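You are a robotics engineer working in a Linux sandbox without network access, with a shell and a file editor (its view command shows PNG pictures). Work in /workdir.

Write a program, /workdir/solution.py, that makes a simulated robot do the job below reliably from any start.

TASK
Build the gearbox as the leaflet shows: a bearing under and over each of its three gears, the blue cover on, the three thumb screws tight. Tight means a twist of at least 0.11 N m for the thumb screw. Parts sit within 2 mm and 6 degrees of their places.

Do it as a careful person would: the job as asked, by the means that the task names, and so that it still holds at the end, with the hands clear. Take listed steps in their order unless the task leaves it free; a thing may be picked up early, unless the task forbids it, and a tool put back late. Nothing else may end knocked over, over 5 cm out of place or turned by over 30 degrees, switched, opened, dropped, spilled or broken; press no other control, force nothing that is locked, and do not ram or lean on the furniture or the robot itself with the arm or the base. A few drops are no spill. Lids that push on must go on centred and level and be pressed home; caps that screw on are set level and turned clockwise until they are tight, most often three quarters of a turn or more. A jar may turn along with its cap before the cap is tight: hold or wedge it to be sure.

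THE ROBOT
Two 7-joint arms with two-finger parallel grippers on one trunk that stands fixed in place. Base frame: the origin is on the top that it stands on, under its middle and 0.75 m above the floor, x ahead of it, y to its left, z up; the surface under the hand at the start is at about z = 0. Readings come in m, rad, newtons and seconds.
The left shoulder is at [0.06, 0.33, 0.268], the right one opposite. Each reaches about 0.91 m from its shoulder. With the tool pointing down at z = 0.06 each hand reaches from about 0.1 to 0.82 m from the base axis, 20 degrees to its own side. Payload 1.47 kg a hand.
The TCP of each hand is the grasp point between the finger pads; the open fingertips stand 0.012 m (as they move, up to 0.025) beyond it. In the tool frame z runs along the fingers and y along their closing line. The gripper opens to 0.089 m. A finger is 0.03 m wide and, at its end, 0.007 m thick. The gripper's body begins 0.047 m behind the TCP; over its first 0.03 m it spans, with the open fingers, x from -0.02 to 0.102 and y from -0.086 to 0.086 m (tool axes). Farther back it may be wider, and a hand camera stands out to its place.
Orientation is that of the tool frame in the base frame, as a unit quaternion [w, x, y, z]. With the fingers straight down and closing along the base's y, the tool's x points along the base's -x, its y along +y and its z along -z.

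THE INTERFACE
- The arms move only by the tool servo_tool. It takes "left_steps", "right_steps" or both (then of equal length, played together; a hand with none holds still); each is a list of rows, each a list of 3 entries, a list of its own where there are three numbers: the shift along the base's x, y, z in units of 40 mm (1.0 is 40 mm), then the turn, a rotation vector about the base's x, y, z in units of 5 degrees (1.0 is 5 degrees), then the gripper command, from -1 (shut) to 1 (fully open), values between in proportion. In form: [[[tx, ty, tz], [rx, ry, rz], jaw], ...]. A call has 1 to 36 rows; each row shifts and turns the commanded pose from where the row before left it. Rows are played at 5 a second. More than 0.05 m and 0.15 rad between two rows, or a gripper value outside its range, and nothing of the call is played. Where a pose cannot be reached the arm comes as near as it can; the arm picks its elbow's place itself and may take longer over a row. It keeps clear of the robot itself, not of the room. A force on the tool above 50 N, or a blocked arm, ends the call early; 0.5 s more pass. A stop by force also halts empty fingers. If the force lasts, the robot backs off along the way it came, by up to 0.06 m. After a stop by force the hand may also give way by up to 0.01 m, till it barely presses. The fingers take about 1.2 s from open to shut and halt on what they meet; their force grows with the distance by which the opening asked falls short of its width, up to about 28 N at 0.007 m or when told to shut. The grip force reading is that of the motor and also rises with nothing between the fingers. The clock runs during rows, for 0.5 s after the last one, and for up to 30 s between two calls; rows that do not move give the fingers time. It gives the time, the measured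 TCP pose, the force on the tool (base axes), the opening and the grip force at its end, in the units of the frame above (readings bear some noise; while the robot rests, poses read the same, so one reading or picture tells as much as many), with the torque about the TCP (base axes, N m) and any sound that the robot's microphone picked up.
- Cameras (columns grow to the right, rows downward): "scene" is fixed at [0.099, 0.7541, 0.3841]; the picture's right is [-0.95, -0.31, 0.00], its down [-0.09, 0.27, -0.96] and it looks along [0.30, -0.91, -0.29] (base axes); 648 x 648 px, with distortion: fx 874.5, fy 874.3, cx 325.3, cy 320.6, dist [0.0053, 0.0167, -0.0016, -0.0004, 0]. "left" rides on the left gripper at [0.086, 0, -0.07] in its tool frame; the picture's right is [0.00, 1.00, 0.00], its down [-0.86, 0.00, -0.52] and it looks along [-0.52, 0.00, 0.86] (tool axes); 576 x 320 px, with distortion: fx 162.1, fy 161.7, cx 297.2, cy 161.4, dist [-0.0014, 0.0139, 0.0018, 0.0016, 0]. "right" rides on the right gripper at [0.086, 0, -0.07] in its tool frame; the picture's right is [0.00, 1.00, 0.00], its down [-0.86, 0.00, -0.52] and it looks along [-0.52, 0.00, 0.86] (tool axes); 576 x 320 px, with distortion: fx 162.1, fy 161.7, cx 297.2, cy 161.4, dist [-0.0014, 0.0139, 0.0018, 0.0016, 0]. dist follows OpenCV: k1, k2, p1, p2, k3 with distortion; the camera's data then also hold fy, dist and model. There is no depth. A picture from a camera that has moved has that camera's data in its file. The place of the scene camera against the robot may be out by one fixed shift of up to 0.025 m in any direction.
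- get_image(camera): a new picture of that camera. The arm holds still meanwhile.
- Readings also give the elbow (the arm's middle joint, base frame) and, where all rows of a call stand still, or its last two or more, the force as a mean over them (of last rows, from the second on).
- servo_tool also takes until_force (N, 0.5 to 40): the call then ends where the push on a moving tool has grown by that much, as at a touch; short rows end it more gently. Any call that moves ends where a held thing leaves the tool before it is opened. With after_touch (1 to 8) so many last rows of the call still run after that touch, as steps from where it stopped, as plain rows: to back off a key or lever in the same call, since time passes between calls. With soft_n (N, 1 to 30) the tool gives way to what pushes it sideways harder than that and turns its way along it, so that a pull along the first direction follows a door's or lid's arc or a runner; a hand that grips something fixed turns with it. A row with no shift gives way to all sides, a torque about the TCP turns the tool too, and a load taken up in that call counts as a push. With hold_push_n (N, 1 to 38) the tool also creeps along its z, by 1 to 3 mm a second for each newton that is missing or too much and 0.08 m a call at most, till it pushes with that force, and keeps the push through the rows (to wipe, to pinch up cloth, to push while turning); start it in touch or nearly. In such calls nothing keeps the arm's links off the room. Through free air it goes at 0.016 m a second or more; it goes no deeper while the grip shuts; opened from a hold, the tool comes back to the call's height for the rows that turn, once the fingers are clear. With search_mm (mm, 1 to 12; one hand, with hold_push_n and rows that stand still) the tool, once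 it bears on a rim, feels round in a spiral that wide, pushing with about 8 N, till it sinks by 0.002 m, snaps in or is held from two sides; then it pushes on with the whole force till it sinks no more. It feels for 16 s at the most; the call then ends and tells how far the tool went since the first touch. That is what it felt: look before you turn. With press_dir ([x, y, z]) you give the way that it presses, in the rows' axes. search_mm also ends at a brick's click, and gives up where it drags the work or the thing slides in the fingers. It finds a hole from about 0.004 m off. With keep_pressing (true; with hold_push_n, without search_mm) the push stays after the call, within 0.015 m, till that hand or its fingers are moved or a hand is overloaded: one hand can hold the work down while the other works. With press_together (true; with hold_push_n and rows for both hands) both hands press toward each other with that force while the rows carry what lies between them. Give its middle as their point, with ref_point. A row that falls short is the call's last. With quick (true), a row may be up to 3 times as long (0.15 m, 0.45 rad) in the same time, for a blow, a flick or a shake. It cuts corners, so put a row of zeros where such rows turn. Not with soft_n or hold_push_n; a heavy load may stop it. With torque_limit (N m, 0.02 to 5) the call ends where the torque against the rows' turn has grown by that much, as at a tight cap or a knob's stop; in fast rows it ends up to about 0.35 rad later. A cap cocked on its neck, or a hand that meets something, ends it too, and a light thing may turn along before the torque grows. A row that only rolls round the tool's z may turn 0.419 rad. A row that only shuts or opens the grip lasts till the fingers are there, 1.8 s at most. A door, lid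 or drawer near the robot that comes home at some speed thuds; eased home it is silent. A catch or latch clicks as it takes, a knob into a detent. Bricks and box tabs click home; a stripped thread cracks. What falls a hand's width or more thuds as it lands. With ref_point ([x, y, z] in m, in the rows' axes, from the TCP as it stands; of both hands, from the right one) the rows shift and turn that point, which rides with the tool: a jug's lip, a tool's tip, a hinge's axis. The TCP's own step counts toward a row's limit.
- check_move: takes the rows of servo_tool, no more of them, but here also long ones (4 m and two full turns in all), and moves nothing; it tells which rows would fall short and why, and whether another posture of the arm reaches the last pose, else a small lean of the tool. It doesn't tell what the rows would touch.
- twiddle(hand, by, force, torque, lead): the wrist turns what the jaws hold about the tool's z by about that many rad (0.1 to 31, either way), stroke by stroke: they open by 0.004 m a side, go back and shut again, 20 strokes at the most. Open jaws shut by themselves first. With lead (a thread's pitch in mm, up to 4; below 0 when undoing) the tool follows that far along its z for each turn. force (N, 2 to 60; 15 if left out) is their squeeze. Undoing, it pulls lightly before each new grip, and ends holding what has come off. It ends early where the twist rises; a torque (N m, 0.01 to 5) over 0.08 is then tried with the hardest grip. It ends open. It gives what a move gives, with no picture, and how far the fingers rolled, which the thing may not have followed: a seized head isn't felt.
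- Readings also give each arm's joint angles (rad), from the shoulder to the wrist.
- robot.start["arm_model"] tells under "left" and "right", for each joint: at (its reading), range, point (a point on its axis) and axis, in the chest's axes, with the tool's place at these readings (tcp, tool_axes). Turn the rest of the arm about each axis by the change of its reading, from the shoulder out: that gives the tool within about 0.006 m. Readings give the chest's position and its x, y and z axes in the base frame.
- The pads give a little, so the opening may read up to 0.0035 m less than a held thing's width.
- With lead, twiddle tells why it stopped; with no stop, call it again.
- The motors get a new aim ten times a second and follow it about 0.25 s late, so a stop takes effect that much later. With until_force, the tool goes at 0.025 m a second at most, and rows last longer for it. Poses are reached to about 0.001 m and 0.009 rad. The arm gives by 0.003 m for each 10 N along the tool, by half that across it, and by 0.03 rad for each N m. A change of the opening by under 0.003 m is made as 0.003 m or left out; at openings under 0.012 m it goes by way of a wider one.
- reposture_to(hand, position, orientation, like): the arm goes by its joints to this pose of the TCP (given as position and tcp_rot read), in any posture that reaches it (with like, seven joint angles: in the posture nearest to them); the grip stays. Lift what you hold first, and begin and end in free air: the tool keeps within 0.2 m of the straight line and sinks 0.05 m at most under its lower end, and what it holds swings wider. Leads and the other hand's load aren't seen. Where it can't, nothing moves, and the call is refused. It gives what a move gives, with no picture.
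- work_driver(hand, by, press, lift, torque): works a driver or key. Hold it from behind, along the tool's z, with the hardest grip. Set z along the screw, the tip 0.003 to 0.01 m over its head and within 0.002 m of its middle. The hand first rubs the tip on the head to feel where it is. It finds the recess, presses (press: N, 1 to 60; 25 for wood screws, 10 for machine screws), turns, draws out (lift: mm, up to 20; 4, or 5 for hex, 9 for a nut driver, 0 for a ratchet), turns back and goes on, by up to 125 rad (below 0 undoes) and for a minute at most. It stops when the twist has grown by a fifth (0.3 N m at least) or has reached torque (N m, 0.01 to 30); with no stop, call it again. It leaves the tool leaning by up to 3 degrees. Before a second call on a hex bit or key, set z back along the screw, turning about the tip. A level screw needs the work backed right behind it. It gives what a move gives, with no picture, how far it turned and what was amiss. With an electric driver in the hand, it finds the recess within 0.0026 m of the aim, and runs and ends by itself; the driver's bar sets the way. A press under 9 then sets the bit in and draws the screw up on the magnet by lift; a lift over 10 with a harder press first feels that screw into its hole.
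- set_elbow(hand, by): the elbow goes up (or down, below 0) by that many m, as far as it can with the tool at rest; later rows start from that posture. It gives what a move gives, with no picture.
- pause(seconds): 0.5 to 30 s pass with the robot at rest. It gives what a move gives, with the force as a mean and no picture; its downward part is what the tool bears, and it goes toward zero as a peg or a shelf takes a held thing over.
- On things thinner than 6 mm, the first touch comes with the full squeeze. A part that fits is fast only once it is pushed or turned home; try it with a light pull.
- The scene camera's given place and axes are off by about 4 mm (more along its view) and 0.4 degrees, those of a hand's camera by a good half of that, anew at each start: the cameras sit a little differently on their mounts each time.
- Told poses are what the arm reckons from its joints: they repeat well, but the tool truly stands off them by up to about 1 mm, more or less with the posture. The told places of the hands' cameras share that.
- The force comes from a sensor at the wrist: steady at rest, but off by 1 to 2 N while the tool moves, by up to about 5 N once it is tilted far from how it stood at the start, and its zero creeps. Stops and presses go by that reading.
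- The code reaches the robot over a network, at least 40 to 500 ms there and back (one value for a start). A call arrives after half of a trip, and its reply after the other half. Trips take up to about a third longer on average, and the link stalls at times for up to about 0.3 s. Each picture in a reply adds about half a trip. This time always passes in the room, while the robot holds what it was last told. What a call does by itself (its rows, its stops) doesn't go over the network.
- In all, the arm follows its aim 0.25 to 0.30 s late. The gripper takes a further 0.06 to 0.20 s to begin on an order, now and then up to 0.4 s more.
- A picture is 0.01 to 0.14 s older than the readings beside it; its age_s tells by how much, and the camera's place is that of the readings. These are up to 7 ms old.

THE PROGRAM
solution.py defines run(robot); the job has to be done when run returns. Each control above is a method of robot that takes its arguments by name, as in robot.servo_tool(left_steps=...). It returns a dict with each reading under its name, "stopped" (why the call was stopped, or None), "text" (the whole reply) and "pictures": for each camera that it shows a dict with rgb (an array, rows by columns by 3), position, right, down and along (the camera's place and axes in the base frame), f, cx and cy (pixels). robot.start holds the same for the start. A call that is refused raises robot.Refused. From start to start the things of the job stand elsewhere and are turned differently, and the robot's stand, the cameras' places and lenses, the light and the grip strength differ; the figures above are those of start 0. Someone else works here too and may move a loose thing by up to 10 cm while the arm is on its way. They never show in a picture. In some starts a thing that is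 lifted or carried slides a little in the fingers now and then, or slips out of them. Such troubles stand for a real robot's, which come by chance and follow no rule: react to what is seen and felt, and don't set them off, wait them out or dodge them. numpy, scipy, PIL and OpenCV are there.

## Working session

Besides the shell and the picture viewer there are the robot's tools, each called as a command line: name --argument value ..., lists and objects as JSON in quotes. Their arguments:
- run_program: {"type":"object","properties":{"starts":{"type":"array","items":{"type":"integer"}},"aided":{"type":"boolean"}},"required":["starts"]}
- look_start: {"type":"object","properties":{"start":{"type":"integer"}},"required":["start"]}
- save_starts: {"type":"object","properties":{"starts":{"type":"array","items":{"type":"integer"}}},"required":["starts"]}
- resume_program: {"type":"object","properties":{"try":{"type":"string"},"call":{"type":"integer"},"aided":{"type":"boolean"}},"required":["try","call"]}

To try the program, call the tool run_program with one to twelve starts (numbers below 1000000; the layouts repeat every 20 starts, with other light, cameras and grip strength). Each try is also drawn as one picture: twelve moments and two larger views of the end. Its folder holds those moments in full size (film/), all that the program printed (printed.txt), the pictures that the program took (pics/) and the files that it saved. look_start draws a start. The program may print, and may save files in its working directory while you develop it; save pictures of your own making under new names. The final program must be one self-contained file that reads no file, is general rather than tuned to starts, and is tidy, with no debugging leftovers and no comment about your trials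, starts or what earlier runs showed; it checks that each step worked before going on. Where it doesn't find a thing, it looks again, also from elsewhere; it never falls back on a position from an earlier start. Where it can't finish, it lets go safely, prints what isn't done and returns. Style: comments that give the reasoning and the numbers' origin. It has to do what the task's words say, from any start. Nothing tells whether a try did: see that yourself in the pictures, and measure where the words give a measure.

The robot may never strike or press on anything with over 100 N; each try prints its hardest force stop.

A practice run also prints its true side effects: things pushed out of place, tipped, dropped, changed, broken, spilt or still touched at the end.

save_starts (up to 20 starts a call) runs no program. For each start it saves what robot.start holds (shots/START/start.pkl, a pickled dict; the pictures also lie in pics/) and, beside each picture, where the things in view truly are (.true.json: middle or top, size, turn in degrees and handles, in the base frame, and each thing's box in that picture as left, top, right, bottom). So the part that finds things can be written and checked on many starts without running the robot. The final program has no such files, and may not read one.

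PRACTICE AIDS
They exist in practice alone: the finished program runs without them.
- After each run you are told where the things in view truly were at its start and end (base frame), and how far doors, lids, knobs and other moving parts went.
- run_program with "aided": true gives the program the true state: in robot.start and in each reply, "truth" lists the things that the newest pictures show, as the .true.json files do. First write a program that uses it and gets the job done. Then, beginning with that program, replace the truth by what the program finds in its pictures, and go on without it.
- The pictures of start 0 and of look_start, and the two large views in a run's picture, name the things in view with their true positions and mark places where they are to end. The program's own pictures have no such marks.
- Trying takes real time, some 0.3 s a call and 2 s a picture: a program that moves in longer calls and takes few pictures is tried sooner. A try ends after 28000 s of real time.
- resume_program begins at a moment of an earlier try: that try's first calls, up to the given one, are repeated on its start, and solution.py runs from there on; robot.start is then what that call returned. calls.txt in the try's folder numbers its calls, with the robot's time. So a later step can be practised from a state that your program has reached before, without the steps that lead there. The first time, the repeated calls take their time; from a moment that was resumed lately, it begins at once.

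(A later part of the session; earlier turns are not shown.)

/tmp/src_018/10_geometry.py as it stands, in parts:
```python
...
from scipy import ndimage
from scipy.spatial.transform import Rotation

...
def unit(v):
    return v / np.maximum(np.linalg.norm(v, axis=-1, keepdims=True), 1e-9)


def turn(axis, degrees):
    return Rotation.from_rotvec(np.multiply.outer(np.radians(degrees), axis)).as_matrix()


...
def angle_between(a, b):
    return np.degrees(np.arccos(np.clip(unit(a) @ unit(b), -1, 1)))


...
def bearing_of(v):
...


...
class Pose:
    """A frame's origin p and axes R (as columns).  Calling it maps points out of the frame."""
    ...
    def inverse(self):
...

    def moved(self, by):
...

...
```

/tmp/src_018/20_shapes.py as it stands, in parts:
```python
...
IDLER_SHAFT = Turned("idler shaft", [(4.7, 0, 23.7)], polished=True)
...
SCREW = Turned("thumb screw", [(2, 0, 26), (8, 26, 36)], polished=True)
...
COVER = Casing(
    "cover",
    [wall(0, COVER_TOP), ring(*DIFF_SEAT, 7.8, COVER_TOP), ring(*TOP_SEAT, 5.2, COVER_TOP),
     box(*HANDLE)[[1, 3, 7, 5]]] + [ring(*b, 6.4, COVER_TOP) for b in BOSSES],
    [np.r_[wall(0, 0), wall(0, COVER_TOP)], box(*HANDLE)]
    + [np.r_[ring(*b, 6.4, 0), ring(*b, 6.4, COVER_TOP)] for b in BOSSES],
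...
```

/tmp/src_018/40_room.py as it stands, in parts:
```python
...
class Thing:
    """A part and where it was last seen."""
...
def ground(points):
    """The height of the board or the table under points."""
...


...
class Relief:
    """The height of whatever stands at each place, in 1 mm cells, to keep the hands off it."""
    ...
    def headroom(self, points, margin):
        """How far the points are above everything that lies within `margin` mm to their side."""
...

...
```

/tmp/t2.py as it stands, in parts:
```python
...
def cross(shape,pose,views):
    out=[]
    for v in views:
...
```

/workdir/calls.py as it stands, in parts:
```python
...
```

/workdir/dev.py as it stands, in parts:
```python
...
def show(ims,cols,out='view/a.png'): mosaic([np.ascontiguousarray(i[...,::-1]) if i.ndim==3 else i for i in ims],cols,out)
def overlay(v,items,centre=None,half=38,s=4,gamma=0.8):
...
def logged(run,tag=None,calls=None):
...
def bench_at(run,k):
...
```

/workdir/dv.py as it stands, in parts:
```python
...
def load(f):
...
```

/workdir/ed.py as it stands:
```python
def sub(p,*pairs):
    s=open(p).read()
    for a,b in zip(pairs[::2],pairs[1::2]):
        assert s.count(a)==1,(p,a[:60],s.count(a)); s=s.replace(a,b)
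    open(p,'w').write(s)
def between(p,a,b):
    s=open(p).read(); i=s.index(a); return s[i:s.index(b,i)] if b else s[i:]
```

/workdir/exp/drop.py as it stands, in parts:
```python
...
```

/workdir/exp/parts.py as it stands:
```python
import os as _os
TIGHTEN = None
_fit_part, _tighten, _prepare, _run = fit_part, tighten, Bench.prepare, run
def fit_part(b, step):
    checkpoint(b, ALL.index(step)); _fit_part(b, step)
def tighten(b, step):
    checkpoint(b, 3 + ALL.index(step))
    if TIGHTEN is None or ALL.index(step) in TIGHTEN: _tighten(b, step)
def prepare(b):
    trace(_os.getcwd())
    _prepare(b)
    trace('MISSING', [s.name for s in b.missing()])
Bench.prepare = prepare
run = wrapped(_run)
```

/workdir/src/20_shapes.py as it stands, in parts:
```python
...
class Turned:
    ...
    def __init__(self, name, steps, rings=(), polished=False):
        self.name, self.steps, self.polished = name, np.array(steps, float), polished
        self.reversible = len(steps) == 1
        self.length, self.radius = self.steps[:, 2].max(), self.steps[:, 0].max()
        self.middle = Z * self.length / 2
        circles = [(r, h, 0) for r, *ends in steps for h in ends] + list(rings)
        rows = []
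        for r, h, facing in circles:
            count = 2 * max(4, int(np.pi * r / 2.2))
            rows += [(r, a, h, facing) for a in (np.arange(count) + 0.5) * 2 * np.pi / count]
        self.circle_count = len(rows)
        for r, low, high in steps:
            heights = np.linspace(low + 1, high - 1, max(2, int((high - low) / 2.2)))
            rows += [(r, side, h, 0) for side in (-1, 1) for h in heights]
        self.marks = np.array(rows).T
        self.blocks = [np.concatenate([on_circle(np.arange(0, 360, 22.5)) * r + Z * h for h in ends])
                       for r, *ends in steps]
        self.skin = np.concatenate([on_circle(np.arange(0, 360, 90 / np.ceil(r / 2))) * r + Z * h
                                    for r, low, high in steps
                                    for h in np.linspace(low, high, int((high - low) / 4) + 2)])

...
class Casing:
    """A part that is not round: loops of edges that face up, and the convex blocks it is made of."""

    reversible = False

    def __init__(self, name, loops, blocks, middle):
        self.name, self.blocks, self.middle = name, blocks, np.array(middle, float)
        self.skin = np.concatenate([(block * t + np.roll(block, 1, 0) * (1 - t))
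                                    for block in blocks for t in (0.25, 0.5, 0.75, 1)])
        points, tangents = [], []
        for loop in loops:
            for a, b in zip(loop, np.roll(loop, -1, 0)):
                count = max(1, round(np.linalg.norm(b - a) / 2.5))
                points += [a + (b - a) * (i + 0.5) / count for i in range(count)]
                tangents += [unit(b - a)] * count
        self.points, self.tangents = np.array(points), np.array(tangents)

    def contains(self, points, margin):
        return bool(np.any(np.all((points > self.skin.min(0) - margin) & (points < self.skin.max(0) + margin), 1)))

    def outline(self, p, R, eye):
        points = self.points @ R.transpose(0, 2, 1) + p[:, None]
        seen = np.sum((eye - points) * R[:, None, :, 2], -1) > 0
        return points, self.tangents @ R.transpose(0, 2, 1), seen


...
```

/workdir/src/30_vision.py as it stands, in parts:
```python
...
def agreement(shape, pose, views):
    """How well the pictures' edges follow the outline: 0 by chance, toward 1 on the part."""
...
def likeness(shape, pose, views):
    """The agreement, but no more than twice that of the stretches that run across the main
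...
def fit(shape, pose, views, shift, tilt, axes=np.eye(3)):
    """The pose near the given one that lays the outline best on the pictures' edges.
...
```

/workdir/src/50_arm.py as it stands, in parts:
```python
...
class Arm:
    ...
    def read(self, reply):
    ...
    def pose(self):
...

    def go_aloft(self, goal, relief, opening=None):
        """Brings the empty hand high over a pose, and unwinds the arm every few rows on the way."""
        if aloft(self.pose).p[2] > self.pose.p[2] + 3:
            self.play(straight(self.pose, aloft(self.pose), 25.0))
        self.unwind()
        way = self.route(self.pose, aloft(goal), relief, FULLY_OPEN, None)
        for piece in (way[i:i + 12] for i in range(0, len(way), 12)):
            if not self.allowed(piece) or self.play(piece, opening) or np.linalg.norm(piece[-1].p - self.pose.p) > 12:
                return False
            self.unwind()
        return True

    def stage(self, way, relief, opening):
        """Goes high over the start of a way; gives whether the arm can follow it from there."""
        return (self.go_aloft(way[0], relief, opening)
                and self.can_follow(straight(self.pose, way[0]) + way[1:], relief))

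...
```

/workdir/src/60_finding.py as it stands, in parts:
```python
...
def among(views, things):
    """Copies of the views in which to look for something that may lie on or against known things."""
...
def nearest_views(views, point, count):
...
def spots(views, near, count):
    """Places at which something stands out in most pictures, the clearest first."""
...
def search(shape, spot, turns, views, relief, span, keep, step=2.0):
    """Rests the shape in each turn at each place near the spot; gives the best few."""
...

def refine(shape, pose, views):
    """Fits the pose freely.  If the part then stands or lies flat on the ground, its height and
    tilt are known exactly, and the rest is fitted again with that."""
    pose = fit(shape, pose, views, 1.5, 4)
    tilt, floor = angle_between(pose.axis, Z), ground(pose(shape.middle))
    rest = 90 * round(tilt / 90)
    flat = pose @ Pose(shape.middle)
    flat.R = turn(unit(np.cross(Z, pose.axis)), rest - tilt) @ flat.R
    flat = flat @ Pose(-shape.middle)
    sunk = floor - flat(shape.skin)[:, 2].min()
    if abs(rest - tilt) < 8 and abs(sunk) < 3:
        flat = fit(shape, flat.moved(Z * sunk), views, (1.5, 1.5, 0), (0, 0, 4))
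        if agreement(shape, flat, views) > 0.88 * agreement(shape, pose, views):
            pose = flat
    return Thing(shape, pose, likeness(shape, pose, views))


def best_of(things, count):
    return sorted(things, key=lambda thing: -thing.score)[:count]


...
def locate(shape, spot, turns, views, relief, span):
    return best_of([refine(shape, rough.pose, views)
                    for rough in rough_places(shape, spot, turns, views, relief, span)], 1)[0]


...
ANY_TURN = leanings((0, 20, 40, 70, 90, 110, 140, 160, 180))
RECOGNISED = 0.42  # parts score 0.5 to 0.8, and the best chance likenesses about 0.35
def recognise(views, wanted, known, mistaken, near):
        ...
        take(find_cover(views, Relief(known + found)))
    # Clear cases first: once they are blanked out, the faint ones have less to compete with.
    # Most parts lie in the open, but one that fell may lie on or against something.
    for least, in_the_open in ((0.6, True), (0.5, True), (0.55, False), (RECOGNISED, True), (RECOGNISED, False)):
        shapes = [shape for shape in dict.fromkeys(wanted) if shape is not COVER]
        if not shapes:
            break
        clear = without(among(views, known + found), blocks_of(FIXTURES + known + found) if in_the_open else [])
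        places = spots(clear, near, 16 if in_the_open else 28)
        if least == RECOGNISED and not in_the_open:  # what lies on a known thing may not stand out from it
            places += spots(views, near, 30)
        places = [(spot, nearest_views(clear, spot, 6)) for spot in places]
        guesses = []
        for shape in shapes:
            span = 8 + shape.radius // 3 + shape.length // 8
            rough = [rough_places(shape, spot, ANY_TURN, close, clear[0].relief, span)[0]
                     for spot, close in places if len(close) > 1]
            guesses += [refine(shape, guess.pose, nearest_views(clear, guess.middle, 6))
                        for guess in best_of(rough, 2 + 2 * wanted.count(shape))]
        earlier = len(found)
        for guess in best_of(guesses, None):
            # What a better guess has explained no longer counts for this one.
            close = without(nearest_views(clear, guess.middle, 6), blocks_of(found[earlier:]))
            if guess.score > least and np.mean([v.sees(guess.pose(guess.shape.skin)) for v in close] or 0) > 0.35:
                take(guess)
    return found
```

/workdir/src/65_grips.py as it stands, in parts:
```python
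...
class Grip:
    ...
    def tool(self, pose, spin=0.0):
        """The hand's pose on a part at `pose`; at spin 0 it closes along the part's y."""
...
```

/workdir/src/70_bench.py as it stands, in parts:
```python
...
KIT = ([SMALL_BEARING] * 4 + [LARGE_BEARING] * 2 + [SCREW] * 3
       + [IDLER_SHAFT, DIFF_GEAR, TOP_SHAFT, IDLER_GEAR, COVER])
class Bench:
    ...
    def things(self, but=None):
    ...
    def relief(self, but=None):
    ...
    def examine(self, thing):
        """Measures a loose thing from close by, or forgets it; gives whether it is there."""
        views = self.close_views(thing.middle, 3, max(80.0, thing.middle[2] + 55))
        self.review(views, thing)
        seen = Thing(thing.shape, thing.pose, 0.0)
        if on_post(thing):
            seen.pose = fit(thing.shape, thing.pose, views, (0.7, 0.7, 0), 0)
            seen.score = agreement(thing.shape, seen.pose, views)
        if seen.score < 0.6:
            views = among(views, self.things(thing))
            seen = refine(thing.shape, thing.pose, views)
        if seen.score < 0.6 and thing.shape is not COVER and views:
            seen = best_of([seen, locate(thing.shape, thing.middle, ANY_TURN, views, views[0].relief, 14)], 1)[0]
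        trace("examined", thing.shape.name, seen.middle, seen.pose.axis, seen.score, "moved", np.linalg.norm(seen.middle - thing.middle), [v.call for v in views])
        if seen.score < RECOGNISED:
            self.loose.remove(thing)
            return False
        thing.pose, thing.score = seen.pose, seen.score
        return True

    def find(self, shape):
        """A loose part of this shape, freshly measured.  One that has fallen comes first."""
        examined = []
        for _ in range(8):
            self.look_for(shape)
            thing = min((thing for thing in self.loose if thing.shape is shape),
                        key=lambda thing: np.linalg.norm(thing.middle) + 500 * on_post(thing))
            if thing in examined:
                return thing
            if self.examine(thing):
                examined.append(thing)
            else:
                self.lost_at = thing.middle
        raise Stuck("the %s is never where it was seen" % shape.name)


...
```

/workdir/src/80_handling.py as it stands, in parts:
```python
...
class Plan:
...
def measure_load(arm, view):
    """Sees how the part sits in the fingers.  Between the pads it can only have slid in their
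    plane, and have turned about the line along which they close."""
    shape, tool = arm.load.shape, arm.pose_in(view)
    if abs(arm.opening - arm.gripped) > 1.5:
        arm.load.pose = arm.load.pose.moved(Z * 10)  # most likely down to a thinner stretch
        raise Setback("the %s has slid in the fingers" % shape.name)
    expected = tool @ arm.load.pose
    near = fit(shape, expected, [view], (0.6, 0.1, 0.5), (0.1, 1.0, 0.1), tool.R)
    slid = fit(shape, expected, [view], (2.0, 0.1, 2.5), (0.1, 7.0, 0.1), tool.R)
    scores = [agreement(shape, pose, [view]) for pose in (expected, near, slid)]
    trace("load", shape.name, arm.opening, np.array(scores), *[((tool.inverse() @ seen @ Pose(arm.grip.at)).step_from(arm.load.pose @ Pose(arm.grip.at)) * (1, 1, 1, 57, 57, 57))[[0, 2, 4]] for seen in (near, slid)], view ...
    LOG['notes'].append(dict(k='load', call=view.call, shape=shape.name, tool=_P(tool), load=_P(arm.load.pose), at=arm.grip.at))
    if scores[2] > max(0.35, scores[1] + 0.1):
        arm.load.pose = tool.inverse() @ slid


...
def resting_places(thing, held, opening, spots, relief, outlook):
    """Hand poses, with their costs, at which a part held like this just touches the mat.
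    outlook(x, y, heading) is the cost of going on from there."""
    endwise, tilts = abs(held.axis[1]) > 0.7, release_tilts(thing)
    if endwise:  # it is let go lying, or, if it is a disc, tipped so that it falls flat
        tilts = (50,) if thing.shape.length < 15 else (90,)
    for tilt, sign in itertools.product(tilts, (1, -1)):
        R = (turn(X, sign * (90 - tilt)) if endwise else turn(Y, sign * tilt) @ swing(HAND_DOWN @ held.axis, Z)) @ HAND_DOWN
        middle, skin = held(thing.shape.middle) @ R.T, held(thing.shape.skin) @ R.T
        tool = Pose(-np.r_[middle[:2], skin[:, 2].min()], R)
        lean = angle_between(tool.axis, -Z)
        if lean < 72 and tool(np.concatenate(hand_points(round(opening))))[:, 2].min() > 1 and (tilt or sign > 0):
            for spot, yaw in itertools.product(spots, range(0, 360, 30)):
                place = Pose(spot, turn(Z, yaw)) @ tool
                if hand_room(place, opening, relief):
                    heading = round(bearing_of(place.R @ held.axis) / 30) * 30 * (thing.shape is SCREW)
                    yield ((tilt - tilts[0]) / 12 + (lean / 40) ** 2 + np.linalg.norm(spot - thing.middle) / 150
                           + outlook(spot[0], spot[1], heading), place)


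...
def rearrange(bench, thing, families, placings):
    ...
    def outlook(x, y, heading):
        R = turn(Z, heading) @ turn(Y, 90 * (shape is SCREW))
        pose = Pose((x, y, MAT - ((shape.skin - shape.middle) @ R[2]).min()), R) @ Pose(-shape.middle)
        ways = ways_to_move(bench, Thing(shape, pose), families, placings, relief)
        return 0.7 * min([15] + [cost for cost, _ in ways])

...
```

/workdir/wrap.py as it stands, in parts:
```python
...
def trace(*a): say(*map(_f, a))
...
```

```bash
cd /workdir; cat > /tmp/t4.py <<'EOF'
exec(open("/workdir/dev.py").read())
b=bench_at('020_start4',3); t=[t for t in b.loose if t.shape is IDLER_SHAFT][0]; print(t.middle,t.pose.axis,t.score)
V=logged('020_start4',calls=(302,305,308,327))
C=among(V[:3],b.things(t))
s=refine(t.shape,t.pose,C); print(s.middle,s.pose.axis,s.score,agreement(s.shape,s.pose,C))
true=Pose((72,-22,16)); f=fit(IDLER_SHAFT,true,C,(1,1,0),0); print(f.p,agreement(s.shape,f,C),likeness(s.shape,f,C),[agreement(s.shape,f,[c]) for c in C])
l=locate(t.shape,t.middle,ANY_TURN,C,C[0].relief,14); print(l.middle,l.pose.axis,l.score)
ims=[overlay(v,[],t.middle,half=25,s=5) for v in V]+[overlay(v,[(t.shape,f)],t.middle,half=25,s=5) for v in V]+[overlay(v,[(t.shape,l.pose)],t.middle,half=25,s=5) for v in V]
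show(ims,4)
EOF
python3 /tmp/t4.py
```

```text
[ 72.12 -21.83  27.85] [ 0. -0. -1.] 0.6396116061494551
[ 72.27 -22.25  27.85] [-0. -0. -1.] 0.4693511347108847 0.4693511347108847
[ 72.24 -22.19  16.  ] 0.4705722381588996 0.4705722381588996 [0.4449219919931481, 0.5207491274699926, 0.4460455950135582]
[ 70.59 -15.61  27.8 ] [-0.11  0.52 -0.84] 0.4775332952454952
```

View /workdir/view/a.png

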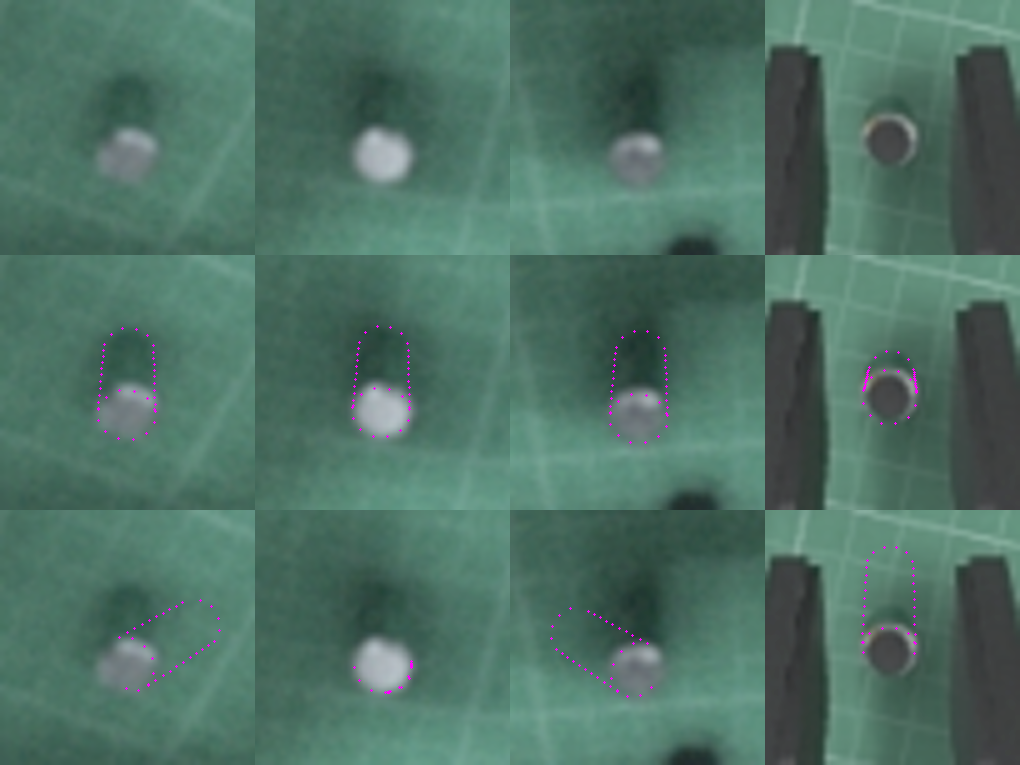

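```bash
cd /workdir; cat > /tmp/ld.py <<'EOF'
import re,glob,sys,collections
R=collections.defaultdict(list); T=collections.defaultdict(list)
for f in sorted(sum([glob.glob(f'runs/{p}*/trace.txt') for p in sys.argv[1:]],[])):
    for l in open(f):
        m=re.search(r' load (\D+) [\d.]+ \[([^\]]*)\]',l)
        if m: R[m.group(1)].append(max(map(float,m.group(2).split())))
        m=re.search(r' take ([a-z ]+) \[[^\]]*\] (\S+) (\S+)',l)
        if m: T[m.group(1)].append(float(m.group(2)))
for k in R: print(k,len(R[k]),'load',sorted(R[k])[:9],'take',sorted(T[k])[:7])
EOF
python3 /tmp/ld.py 017 018 020;  sed -n '/checkpoint 10/,$p' runs/020_start1/trace.txt | cut -c1-190 | grep -v "examined\|housing" | head -75
```

```text
small bearing 56 load [0.36, 0.38, 0.38, 0.39, 0.41, 0.42, 0.44, 0.44, 0.45] take [0.24, 0.37, 0.37, 0.45, 0.46, 0.47, 0.49]
large bearing 27 load [0.42, 0.42, 0.44, 0.45, 0.47, 0.47, 0.48, 0.5, 0.5] take [0.62, 0.65, 0.65, 0.65, 0.66, 0.68, 0.68]
idler shaft 16 load [-0.0, 0.07, 0.08, 0.08, 0.1, 0.1, 0.1, 0.1, 0.12] take [0.22, 0.37, 0.41, 0.45, 0.55, 0.57, 0.57]
differential gear 14 load [0.61, 0.69, 0.73, 0.76, 0.78, 0.78, 0.78, 0.79, 0.79] take [0.79, 0.8, 0.82, 0.85, 0.86, 0.87, 0.88]
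top shaft 15 load [0.1, 0.11, 0.15, 0.17, 0.17, 0.18, 0.18, 0.18, 0.18] take [0.58, 0.6, 0.6, 0.62, 0.62, 0.63, 0.63]
idler gear 12 load [0.51, 0.52, 0.59, 0.59, 0.61, 0.62, 0.63, 0.63, 0.66] take [0.03, 0.65, 0.66, 0.73, 0.77, 0.8, 0.82]
cover 12 load [0.72, 0.76, 0.84, 0.84, 0.86, 0.86, 0.86, 0.87, 0.87] take [0.75, 0.79, 0.8, 0.8, 0.81, 0.82, 0.82]
thumb screw 31 load [0.41, 0.42, 0.43, 0.43, 0.44, 0.44, 0.45, 0.45, 0.46] take [0.32, 0.42, 0.44, 0.46, 0.47, 0.48, 0.48]
#848 t1055 === checkpoint 10
#857 t1065 found the cover [  72.11 -163.9    33.5 ] [0. 0. 1.] 0.78
#863 t1072 plan cover right 0.14 0 pick [0. 0.]/-90 place [0. 0.]/-90 24.0 14 [ 0.    0.   13.42]
#865 t1074 take cover [0.21 0.1  0.  ] 0.82 0.78 True
#869 t1080 gripped 13.9 [ 0.1  -0.14 -0.27] [0.6, -0.3, 1.1]
#872 t1086 load cover 13.9 [0.6  0.83 0.86] [0.32 2.2  1.37] [-0.08  3.83  0.48] True
#875 t1090   feel start [-0.06 -0.23 22.8 ] [1.0, -0.2, 0.4] 13.9
#876 t1095   feel down [0.64 0.17 4.7 ] [0.7, -0.4, 1.8] 13.9
#877 t1096   feel (5, {}) [0.34 0.17 4.6 ] [0.3, -1.2, 5.2] 13.9
#878 t1098   feel down [0.24 0.07 4.7 ] [0.9, -0.2, 1.5] 13.9
   #879 servo_tool: the right tool went since the first touch: [0.0022, 0.0006, -0.0018]
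#879 t1115   feel (8, {'search_mm': 3}) [2.64 1.17 2.9 ] [-1.8, 0.5, 7.7] 13.9
#880 t1116   feel down [2.34 0.27 3.  ] [-0.6, 0.6, 1.9] 13.9
   #881 servo_tool: the right tool went since the first touch: [0.0001, -0.004, 0.0012]
#881 t1133   feel (8, {'search_mm': 4}) [ 3.13 -4.13  4.2 ] [-1.3, 6.7, 7.6] 13.9
#882 t1135   feel down [ 2.73 -3.93  4.2 ] [0.4, 0.9, 1.6] 13.9
#883 t1137 SETBACK the cover does not go in [  0.54  -0.18 104.36]
#899 t1158 found the cover [80.12 -0.37 33.5 ] [-0.  0.  1.] 0.77
#903 t1163 plan cover right 0.05 0 pick [0. 0.]/-90 place [0. 0.]/-90 24.0 14 [ 0.    0.   13.42]
#905 t1165 take cover [0.35 0.23 0.  ] 0.82 0.77 True
#911 t1174 gripped 13.9 [ 0.04 -0.81 -0.17] [0.9, -0.2, 1.2]
#914 t1178 load cover 13.9 [0.87 0.86 0.86] [ 0.26 -0.38  0.22] [ 0.37 -0.75  0.54] True
#923 t1189   feel start [-0.61 -0.39 22.6 ] [1.1, -0.1, 0.7] 13.9
#924 t1195   feel down [-0.    0.21 -0.1 ] [1.0, -0.1, 1.8] 13.9
#932 t1204 seated cover [0.15 0.47 0.44] 0.75
#932 t1204 === checkpoint 11
#941 t1214 found thumb screw 1 [63.09 77.93 24.  ] [ 0.95  0.31 -0.  ] 0.54
#952 t1228 plan thumb screw left 7.01 0 pick [-6. 19.]/-162 place [-70.   0.]/90 26.0 16 [10.    0.   20.95]
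#954 t1231 take thumb screw [0.45 0.38 0.  ] 0.5 0.54 True
#958 t1238 gripped 15.6 [ 0.07  0.09 -0.55] [-0.3, 0.2, 0.2]
#961 t1245 load thumb screw 15.6 [0.59 0.67 0.68] [ 0.39  0.38 -0.22] [-0.54  1.67  1.01] True
#969 t1255   feel start [ 0.14  0.42 11.79] [0.0, 1.5, -0.4] 15.6
#970 t1258   feel down [-0.26 -0.48 -2.21] [-0.1, 1.8, 0.0] 15.6
#982 t1274 seated thumb screw [-0.46 -0.19 -0.72] 0.63
#982 t1274 === checkpoint 12
#991 t1286 found thumb screw 2 [102.94 198.77  23.94] [-0.11 -0.99  0.  ] 0.59
#999 t1297 plan thumb screw left 3.19 0 pick [60. -6.]/-96 place [-21.  21.]/-135 26.0 16 [-10.     0.    20.95]
#1001 t1300 take thumb screw [ 0.38 -1.    0.  ] 0.56 0.59 True
#1006 t1308 gripped 16.0 [-0.29  0.17  0.38] [0.1, -0.2, 0.8]
#1009 t1314 load thumb screw 16.0 [0.56 0.6  0.6 ] [-0.34 -0.19 -0.08] [-0.93 -0.19  0.93] True
#1017 t1324   feel start [ 0.83 -0.35 12.16] [-0.6, 0.8, -0.2] 16.0
#1018 t1328   feel down [ 0.43 -0.35 -0.04] [-0.4, 0.6, -0.1] 16.0
#1026 t1337 seated thumb screw [-0.11  0.04 -0.49] 0.62
#1026 t1337 === checkpoint 13
#1044 t1359 found thumb screw 3 [-218.5   182.23    7.94] [ 0.84 -0.55  0.  ] 0.64
#1049 t1363 no plan thumb screw 12 7
#1053 t1363 no plan thumb screw 186 13
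#1053 t1363 SETBACK the hands cannot get at the thumb screw [-163.58  118.89  148.66]
#1059 t1376 found thumb screw 3 [-218.9   182.44    7.93] [ 0.83 -0.56 -0.  ] 0.61
#1067 t1385 plan thumb screw right 2.91 0 pick [34. 50.]/-34 place [-26. -15.]/-60 26.0 16 [-10.     0.    20.95]
#1069 t1387 take thumb screw [ 0.64 -0.43  0.  ] 0.63 0.61 False
#1072 t1393 gripped 16.0 [ 0.12 -0.2   0.09] [0.0, -0.5, 2.2]
#1075 t1400 load thumb screw 16.0 [0.7  0.78 0.77] [-0.76 -0.64 -0.7 ] [-0.97 -0.44 -2.09] True
#1077 t1404   feel start [ 0.05 -0.26 11.4 ] [1.1, 0.6, 1.4] 16.0
#1078 t1407   feel down [ 0.15 -0.56 -1.9 ] [0.8, 0.8, 1.6] 16.0
#1086 t1416 seated thumb screw [ 0.32  0.15 -0.26] 0.63
#1086 t1416 === checkpoint 14
#1086 t1416 === checkpoint 15
#1086 t1416 === checkpoint 16
```

```bash
cd /workdir; python3 calls.py 020_start1 1026 1067 j | cut -c1-330
```

```text
1027 servo_tool left 3 [-0.   0.  54.2] 0.58 {} -> (1338.8, [0.3047, 0.0529, 0.1494], [0.1, 0.5, 0.2], 0.0704, [0.604, -0.236, 0.246, 2.525, 0.063, 0.84, 0.229], 'None')
1028 check_move left 12 [ 77.4 305.5 127.4] 0.58 {} -> every row is in reach
1029 servo_tool left 12 [ 77.4 305.5 127.4] 0.58 {} -> (1342.1, [0.3823, 0.359, 0.2759], [0.1, 0.6, 0.0], 0.0704, [0.031, -0.531, -0.101, 2.391, -0.047, 1.279, 0.902], 'None')
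1030 check_move left 6 [-52.2 110.8  53.9] 0.58 {} -> every row is in reach
1031 servo_tool left 6 [-52.2 110.8  53.9] 0.58 {} -> (1344.1, [0.3303, 0.4692, 0.3306], [0.1, 0.5, 0.0], 0.0704, [-0.222, -0.606, -0.183, 2.279, -0.103, 1.464, 1.201], 'None')
1032 check_move right 12 [ 63.2 252.5 -86.7] 0.58 {} -> every row is in reach
1033 servo_tool right 12 [ 63.2 252.5 -86.7] 0.58 {} -> (1347.4, [0.3934, -0.1134, 0.2441], [0.9, 0.7, 1.5], 0.0695, [0.478, -0.25, 0.094, 2.255, 0.016, 1.138, 0.812], 'None')
1034 check_move right 12 [-186.4  284.3  -87.6] 0.58 {} -> every row is in reach
1035 servo_tool right 12 [-186.4  284.3  -87.6] 0.58 {} -> (1350.7, [0.2073, 0.1704, 0.1565], [1.0, 0.4, 1.6], 0.0695, [0.862, 0.278, 0.457, 1.934, -0.147, 0.97, 0.312], 'None')
1036 reposture_to right 0   {'hand': 'right', 'position': [0.2073, 0.1704, 0.1565], 'orientation': [0.0029999355020800516, 0.8589815320955877, 0.5119889923549953, -0.0029999355020800516], 'like': [1.28431217818728, 0.25142036535676665, 0.0, 1.9361073882796793, 0.00016444887947046304, 0.9620664010770548, 0.20805713147174956]} -> 
1037 check_move right 2 [-28.   18.4  -7. ] 0.58 {} -> every row is in reach
1038 servo_tool right 2 [-28.   18.4  -7. ] 0.58 {} -> (1353.2, [0.1791, 0.1888, 0.1495], [1.0, 0.4, 1.5], 0.0695, [1.285, 0.29, 0.066, 1.906, -0.028, 0.951, 0.176], 'None')
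1039 check_move right 2 [  0.4   0.  -69.5] 0.58 {} -> every row is in reach
1040 servo_tool right 3 [  0.4   0.  -69.5] 0.58 {} -> (1354.6, [0.1797, 0.1888, 0.0802], [0.8, 0.4, 1.6], 0.0695, [1.274, 0.398, 0.073, 1.97, -0.035, 0.773, 0.18], 'None')
1042 check_move right 18 [ 6.2  5.2 -0.2] 0.58 {} -> every row is in reach
1043 servo_tool right 18 [ 6.2  5.2 -0.2] 0.58 {} -> (1359.4, [0.1865, 0.194, 0.0806], [0.9, 0.1, 1.6], 0.0695, [0.941, 0.45, 0.426, 1.939, -0.257, 0.801, -1.775], 'None')
1045 servo_tool right 3 [ 0.   0.  68.7] 0.58 {} -> (1361.3, [0.186, 0.1936, 0.1484], [0.5, 0.2, 1.1], 0.0695, [0.906, 0.34, 0.473, 1.881, -0.187, 0.96, -1.82], 'None')
1046 reposture_to right 0   {'hand': 'right', 'position': [0.186, 0.1936, 0.1484], 'orientation': [0.0, -0.07103371349748036, 0.9974734134787033, 0.0010004748379926812], 'like': [1.3341344855362154, 0.30599210786388154, 0.0, 1.8843185036239338, -0.0003464668891201095, 0.9475095915815315, -1.9486799185461265]} -> (1362.7, [0.1865
1047 check_move right 12 [-33.2  48.9   1.4] 0.58 {} -> right hand would fall short: row 2, 3, 4, 5, 6, 7, 8, 9, 10, 11 (row 2: the arm would meet the other arm; short by 0.005 m and 0.122 rad; another posture of the arm reaches the last pose)
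1048 check_move right 12 [-33.2  48.9   1.4] 0.58 {} -> right hand would fall short: row 2, 3, 4, 5, 6, 7, 8, 9, 10, 11 (row 2: the arm would meet the other arm; short by 0.005 m and 0.122 rad; another posture of the arm reaches the last pose)
1049 check_move right 10 [-37.7  51.9   4.1] 0.58 {} -> right hand would fall short: row 2, 3, 4, 5, 6, 7, 8, 9 (row 2: the arm would meet the other arm; short by 0.007 m and 0.122 rad; no clear posture reaches the last pose from here; it does with the tool turned by [-0.157, 0.105, 0.192] rad about the base axes)
1050 check_move right 12 [-16.6  22.6   1.6] 0.58 {} -> right hand would fall short: row 1, 2, 3, 4, 5, 6, 7, 8, 9, 10, 11, 12 (row 1: the arm would meet the other arm; short by 0.001 m and 0.07 rad; another posture of the arm reaches the last pose)
1051 check_move right 10 [-37.7  51.9   4.1] 0.58 {} -> right hand would fall short: row 2, 3, 4, 5, 6, 7, 8, 9 (row 2: the arm would meet the other arm; short by 0.007 m and 0.122 rad; no clear posture reaches the last pose from here; it does with the tool turned by [-0.157, 0.105, 0.192] rad about the base axes)
1052 check_move right 12 [-33.2  48.9   1.4] 0.58 {} -> right hand would fall short: row 2, 3, 4, 5, 6, 7, 8, 9, 10, 11 (row 2: the arm would meet the other arm; short by 0.005 m and 0.122 rad; another posture of the arm reaches the last pose)
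1053 check_move right 9 [-42.6  55.1   4.8] 0.58 {} -> right hand would fall short: row 1, 2, 3, 4, 5, 6, 7, 8 (row 1: the arm would meet the other arm; short by 0.005 m and 0.07 rad; no clear posture reaches the last pose from here; it does with the tool turned by [-0.07, 0.489, 0.192] rad about the base axes)
1054 check_move right 3 [ -0.6   0.3 -68.7] 0.58 {} -> every row is in reach
1055 servo_tool right 3 [ -0.6   0.3 -68.7] 0.58 {} -> (1371.2, [0.1851, 0.1939, 0.0796], [0.8, 0.1, 1.6], 0.0695, [1.326, 0.414, 0.009, 1.946, 0.002, 0.778, -1.95], 'None')
1057 check_move right 16 [10.3  9.8  0.4] 0.58 {} -> every row is in reach
1058 servo_tool right 16 [10.3  9.8  0.4] 0.58 {} -> (1375.6, [0.196, 0.2041, 0.0797], [0.8, 0.1, 1.5], 0.0695, [1.616, 0.473, -0.325, 1.885, 0.206, 0.815, -0.265], 'None')
1060 servo_tool right 3 [ 0.   0.  69.6] 0.58 {} -> (1377.5, [0.1959, 0.2043, 0.15], [0.8, 0.2, 1.5], 0.0695, [1.618, 0.361, -0.333, 1.826, 0.145, 0.977, -0.225], 'None')
1061 reposture_to right 0   {'hand': 'right', 'position': [0.1959, 0.2043, 0.15], 'orientation': [-0.0019994262469888602, 0.7487851294973279, 0.6628098008768072, 0.0], 'like': [1.3214121561790941, 0.3433080023962977, 0.0, 1.8278992318101808, 0.005222526084488963, 0.9695504448686834, -0.1301642037435225]} -> (1378.8, [0.1961, 0.2
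1062 check_move right 12 [-43.4  38.1   0.2] 0.58 {} -> every row is in reach
1063 servo_tool right 12 [-43.4  38.1   0.2] -0.41 {} -> (1382.1, [0.1525, 0.2424, 0.1505], [0.5, -0.5, 1.7], 0.026, [0.663, 0.508, 0.503, 1.927, 1.073, 0.958, -2.201], 'None')
1064 reposture_to right 0   {'hand': 'right', 'position': [0.1525, 0.2424, 0.1505], 'orientation': [-0.48020437044869324, 0.25210729448556396, 0.8273521132522276, 0.1460621626781442], 'like': [1.0918425294966048, 0.4595175271068511, 0.0, 1.9099952880621547, 1.2586328892014647, 1.1321925140485676, -2.270161071984741]} -> (1383.5,
1065 check_move right 1 [ 0.1  0.7 -0.5] -0.41 {} -> every row is in reach
1066 servo_tool right 1 [ 0.1  0.7 -0.5] -0.41 {} -> (1384.8, [0.1525, 0.2438, 0.1498], [0.4, -0.5, 2.3], 0.026, [1.096, 0.461, 0.0, 1.908, 1.257, 1.124, -2.269], 'None')
1067 check_move right 29 [ 221.9 -182.3  -68.1] -0.41 {} -> every row is in reach
```

```bash
cd /workdir; cat > /tmp/e9.py <<'EOF'
import sys; sys.path.insert(0,'/workdir')
from ed import *
p='src/20_shapes.py'
sub(p,'''        self.middle = Z * self.length / 2
''','''        self.middle = Z * self.length / 2
        # On level ground it can only rest on a side of its profile's convex hull.
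        hull = ConvexHull([(side * r, h) for r, *ends in steps for h in ends for side in (-1, 1)])
        self.rests = sorted(set(np.round(np.degrees(np.arccos(-hull.equations[:, 1])), 1)))
''','''    reversible = False

''','''    reversible, rests = False, [0.0]

''')
sub('src/10_geometry.py','from scipy.spatial.transform','from scipy.spatial import ConvexHull\nfrom scipy.spatial.transform')
p='src/60_finding.py'
sub(p,between(p,'def refine(shape, pose, views):','def best_of('),'''def propped(skin, relief):
    """Whether there is anything but level ground for a part to lie on or lean against."""
    lowest = skin[skin[:, 2].argmin()]
    return relief.headroom(skin * (1, 1, 0) + Z * max(ground(lowest) + 1.5, lowest[2] - 2.5), 3) < 0


def refine(shape, pose, views, relief):
    """Fits the pose freely.  If the part then rests on the ground, its height and tilt are known
    exactly, and the rest is fitted again with that.  A pose that nothing holds up is doubted."""
    pose = fit(shape, pose, views, 1.5, 4)
    tilt, floor = angle_between(pose.axis, Z), ground(pose(shape.middle))
    free = Thing(shape, pose, likeness(shape, pose, views) * (1.0 if propped(pose(shape.skin), relief) else 0.7))
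    resting = []
    for rest in shape.rests:
        flat = Pose(free.middle, turn(unit(np.cross(Z, pose.axis)), rest - tilt) @ pose.R) @ Pose(-shape.middle)
        sunk = floor - flat(shape.skin)[:, 2].min()
        if abs(rest - tilt) < 10 and abs(sunk) < 3.5:
            flat = fit(shape, flat.moved(Z * sunk), views, (1.5, 1.5, 0), (0, 0, 4))
            resting.append(Thing(shape, flat, likeness(shape, flat, views)))
    return max(resting + [free], key=lambda thing: thing.score * (0.88 if thing is free else 1))


''','refine(shape, rough.pose, views)','refine(shape, rough.pose, views, relief)',
'refine(shape, guess.pose, nearest_views(clear, guess.middle, 6))','refine(shape, guess.pose, nearest_views(clear, guess.middle, 6), relief)',
'close, clear[0].relief, span)','close, relief, span)',
'''        places = spots(clear, near, 16''','''        relief, places = Relief(known + found), spots(clear, near, 16''')
p='src/70_bench.py'
sub(p,between(p,'''        if seen.score < 0.6:
            views = among''','        trace("examined"'),'''        views, relief = among(views, self.things(thing)), self.relief(thing)
        if seen.score < 0.6:
            seen = refine(thing.shape, thing.pose, views, relief)
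        if seen.score < 0.6 and thing.shape is not COVER and views:
            # Where it was seen before, two sets of pictures speak for it; another pose has to do better.
            other = locate(thing.shape, thing.middle, ANY_TURN, views, relief, 14)
            if seen.score < RECOGNISED or other.score > seen.score + 0.05:
                seen = other
''')
p='src/80_handling.py'
sub(p,'''    if scores[2] > max(0.35, scores[1] + 0.1):
        arm.load.pose = tool.inverse() @ slid
''','''    if max(scores) > max(0.35, scores[0] + 0.12):
        arm.load.pose = tool.inverse() @ (near if scores[1] > scores[2] else slid)
''',
'''    outlook(x, y, heading) is the cost of going on from there."""''','''    outlook(x, y, heading) is the cost of going on from there; a part that stands has no heading."""''',
'''                    heading = round(bearing_of(place.R @ held.axis) / 30) * 30 * (thing.shape is SCREW)
''','''                    heading = round(bearing_of(place.R @ held.axis) / 30) * 30 if tilt > 60 else None
''','''        R = turn(Z, heading) @ turn(Y, 90 * (shape is SCREW))
''','''        R = np.eye(3) if heading is None else turn(Z, heading) @ turn(Y, 90)
''')
p='src/50_arm.py'
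sub(p,'''    def go_aloft(self, goal, relief, opening=None):''','''    def fly(self, goal, relief, opening):''',
'''    def stage(self, way''','''    def go_aloft(self, goal, relief, opening=None):
        """The same, but close to the robot the hand has no room to turn: it may do that over the board."""
        detour = Pose(R=self.pose.R), Pose(R=goal.R), goal
        return self.fly(goal, relief, opening) or all(self.fly(pose, relief, opening) for pose in detour)

    def stage(self, way''')
EOF
python3 /tmp/e9.py; python3 - <<'EOF'
exec(open("/workdir/dev.py").read())
for s in set(KIT): print(s.name,s.rests)
b=bench_at('020_start4',3); t=[t for t in b.loose if t.shape is IDLER_SHAFT][0]
C=among(logged('020_start4',calls=(302,305,308)),b.things(t))
l=locate(t.shape,t.middle,ANY_TURN,C,C[0].relief,14); print(l.middle,l.pose.axis,l.score)
EOF
grep -A12 "stock None 14" runs/020_start*/trace.txt | grep -v "examined\|MISS\|check\|found\|plan\|#" | awk '{print $2,$3,$NF}' | sort | awk '{a[$1" "$2]=a[$1" "$2]" "$3} END{for(k in a)print k,a[k]}'; sed -n '/checkpoint 4/,/checkpoint 5/p' runs/020_start7/trace.txt | cut -c1-180
```

```text
large bearing [np.float64(0.0), np.float64(90.0), np.float64(180.0)]
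small bearing [np.float64(0.0), np.float64(90.0), np.float64(180.0)]
differential gear [np.float64(0.0), np.float64(20.9), np.float64(90.0), np.float64(139.4), np.float64(180.0)]
top shaft [np.float64(0.0), np.float64(50.4), np.float64(90.0), np.float64(105.3), np.float64(180.0)]
thumb screw [np.float64(0.0), np.float64(77.0), np.float64(90.0), np.float64(180.0)]
idler gear [np.float64(0.0), np.float64(90.0), np.float64(180.0)]
idler shaft [np.float64(0.0), np.float64(90.0), np.float64(180.0)]
cover [0.0]
[ 72.28 -22.25  27.85] [-0. -0.  1.] 0.4694313908079857
thumb screw  0.45 0.46 0.46 0.47 0.48 0.5 0.5 0.5 0.51 0.52 0.52 0.52 0.53 0.53 0.56 0.58 0.59 0.62
idler shaft  0.57 0.63 0.64 0.64 0.69 0.71
top shaft  0.56 0.58 0.63 0.66 0.67 0.73
differential gear  0.79 0.8 0.84 0.86 0.88 0.88
--       
idler gear  0.74 0.76 0.78 0.8 0.8 0.81
cover [  0.76 0.78 0.78 0.78 0.78 0.79
#409 t500 === checkpoint 4
#418 t510 examined differential gear [-138.07 -111.89   32.35] [ 0. -0.  1.] 0.87 moved 0.29 [412, 415, 418]
#418 t510 found the differential gear [-138.07 -111.89   32.35] [ 0. -0.  1.] 0.87
#424 t515 plan differential gear left 0.03 0 pick [0. 0.]/60 place [0. 0.]/90 24.6 14.6 [ 0.    0.   11.93]
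#426 t518 take differential gear [-0.45 -0.09  0.  ] 0.9 0.87 True
#432 t526 gripped 14.3 [-0.65 -0.63  0.72] [0.2, 0.6, 0.1]
   #434 servo_tool: stopped in row 5 (left hand): the held thing left the tool; the commanded pose is now the measured one
#434 t528 SETBACK the differential gear slipped out of the fingers [-103.65  -87.31  115.26]
#452 t544 stock [-103.65  -87.31  115.26] 1 [437, 452] 
      differential gear [-136.95 -111.76   32.35] [-0.  0.  1.] 0.89
#465 t566 examined differential gear [-136.97 -111.9    32.35] [ 0. -0.  1.] 0.88 moved 0.13 [455, 458, 465]
#465 t566 found the differential gear [-136.97 -111.9    32.35] [ 0. -0.  1.] 0.88
#469 t569 plan differential gear left 0.03 0 pick [0. 0.]/60 place [0. 0.]/90 24.6 14.6 [ 0.    0.   11.93]
#471 t571 take differential gear [-0.56 -0.03  0.  ] 0.88 0.88 True
#476 t578 gripped 14.3 [-0.24 -0.29  0.12] [0.7, 0.2, 0.3]
#479 t584 load differential gear 14.3 [0.77 0.77 0.78] [ 0.38 -0.26  1.16] [ 0.06 -0.76  3.89] True
#479 t584 housing [0.28 0.16 0.  ] -0.15 0.81 True
#485 t590   feel start [-0.09  0.21  9.3 ] [0.4, 0.5, -0.3] 14.3
#486 t593   feel down [0.21 0.   0.7 ] [0.6, 0.7, 1.2] 14.3
#494 t602 seated differential gear [ 0.06 -0.52  0.22] 0.9
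#494 t602 === checkpoint 5
```

```bash
cd /workdir; cat > /tmp/e10.py <<'EOF'
import sys; sys.path.insert(0,'/workdir')
from ed import *
p='src/70_bench.py'
sub(p,between(p,'''        if seen.score < 0.6 and thing.shape is not COVER''','    def find(self, shape)'),'''        # Where it was clearly seen before, that speaks for it too; another pose has to do better.
        unmoved = np.linalg.norm(seen.middle - thing.middle) < 2.5
        there = seen.score > (np.clip(2 * RECOGNISED - thing.score, 0.3, RECOGNISED) if unmoved else RECOGNISED)
        if seen.score < 0.6 and thing.shape is not COVER and views:
            other = locate(thing.shape, thing.middle, ANY_TURN, views, relief, 14)
            if other.score > max(RECOGNISED, seen.score + 0.05 * there):
                seen, there = other, True
        trace("examined", thing.shape.name, seen.middle, seen.pose.axis, seen.score, there, "moved", np.linalg.norm(seen.middle - thing.middle), [v.call for v in views])
        if there:
            thing.pose, thing.score = seen.pose, seen.score
        else:
            self.loose.remove(thing)
        return there

''')
EOF
python3 /tmp/e10.py; cat exp/parts.py exp/drop.py > exp/both.py; ./build.sh exp/both.py
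```

```text
2104 solution.py
```

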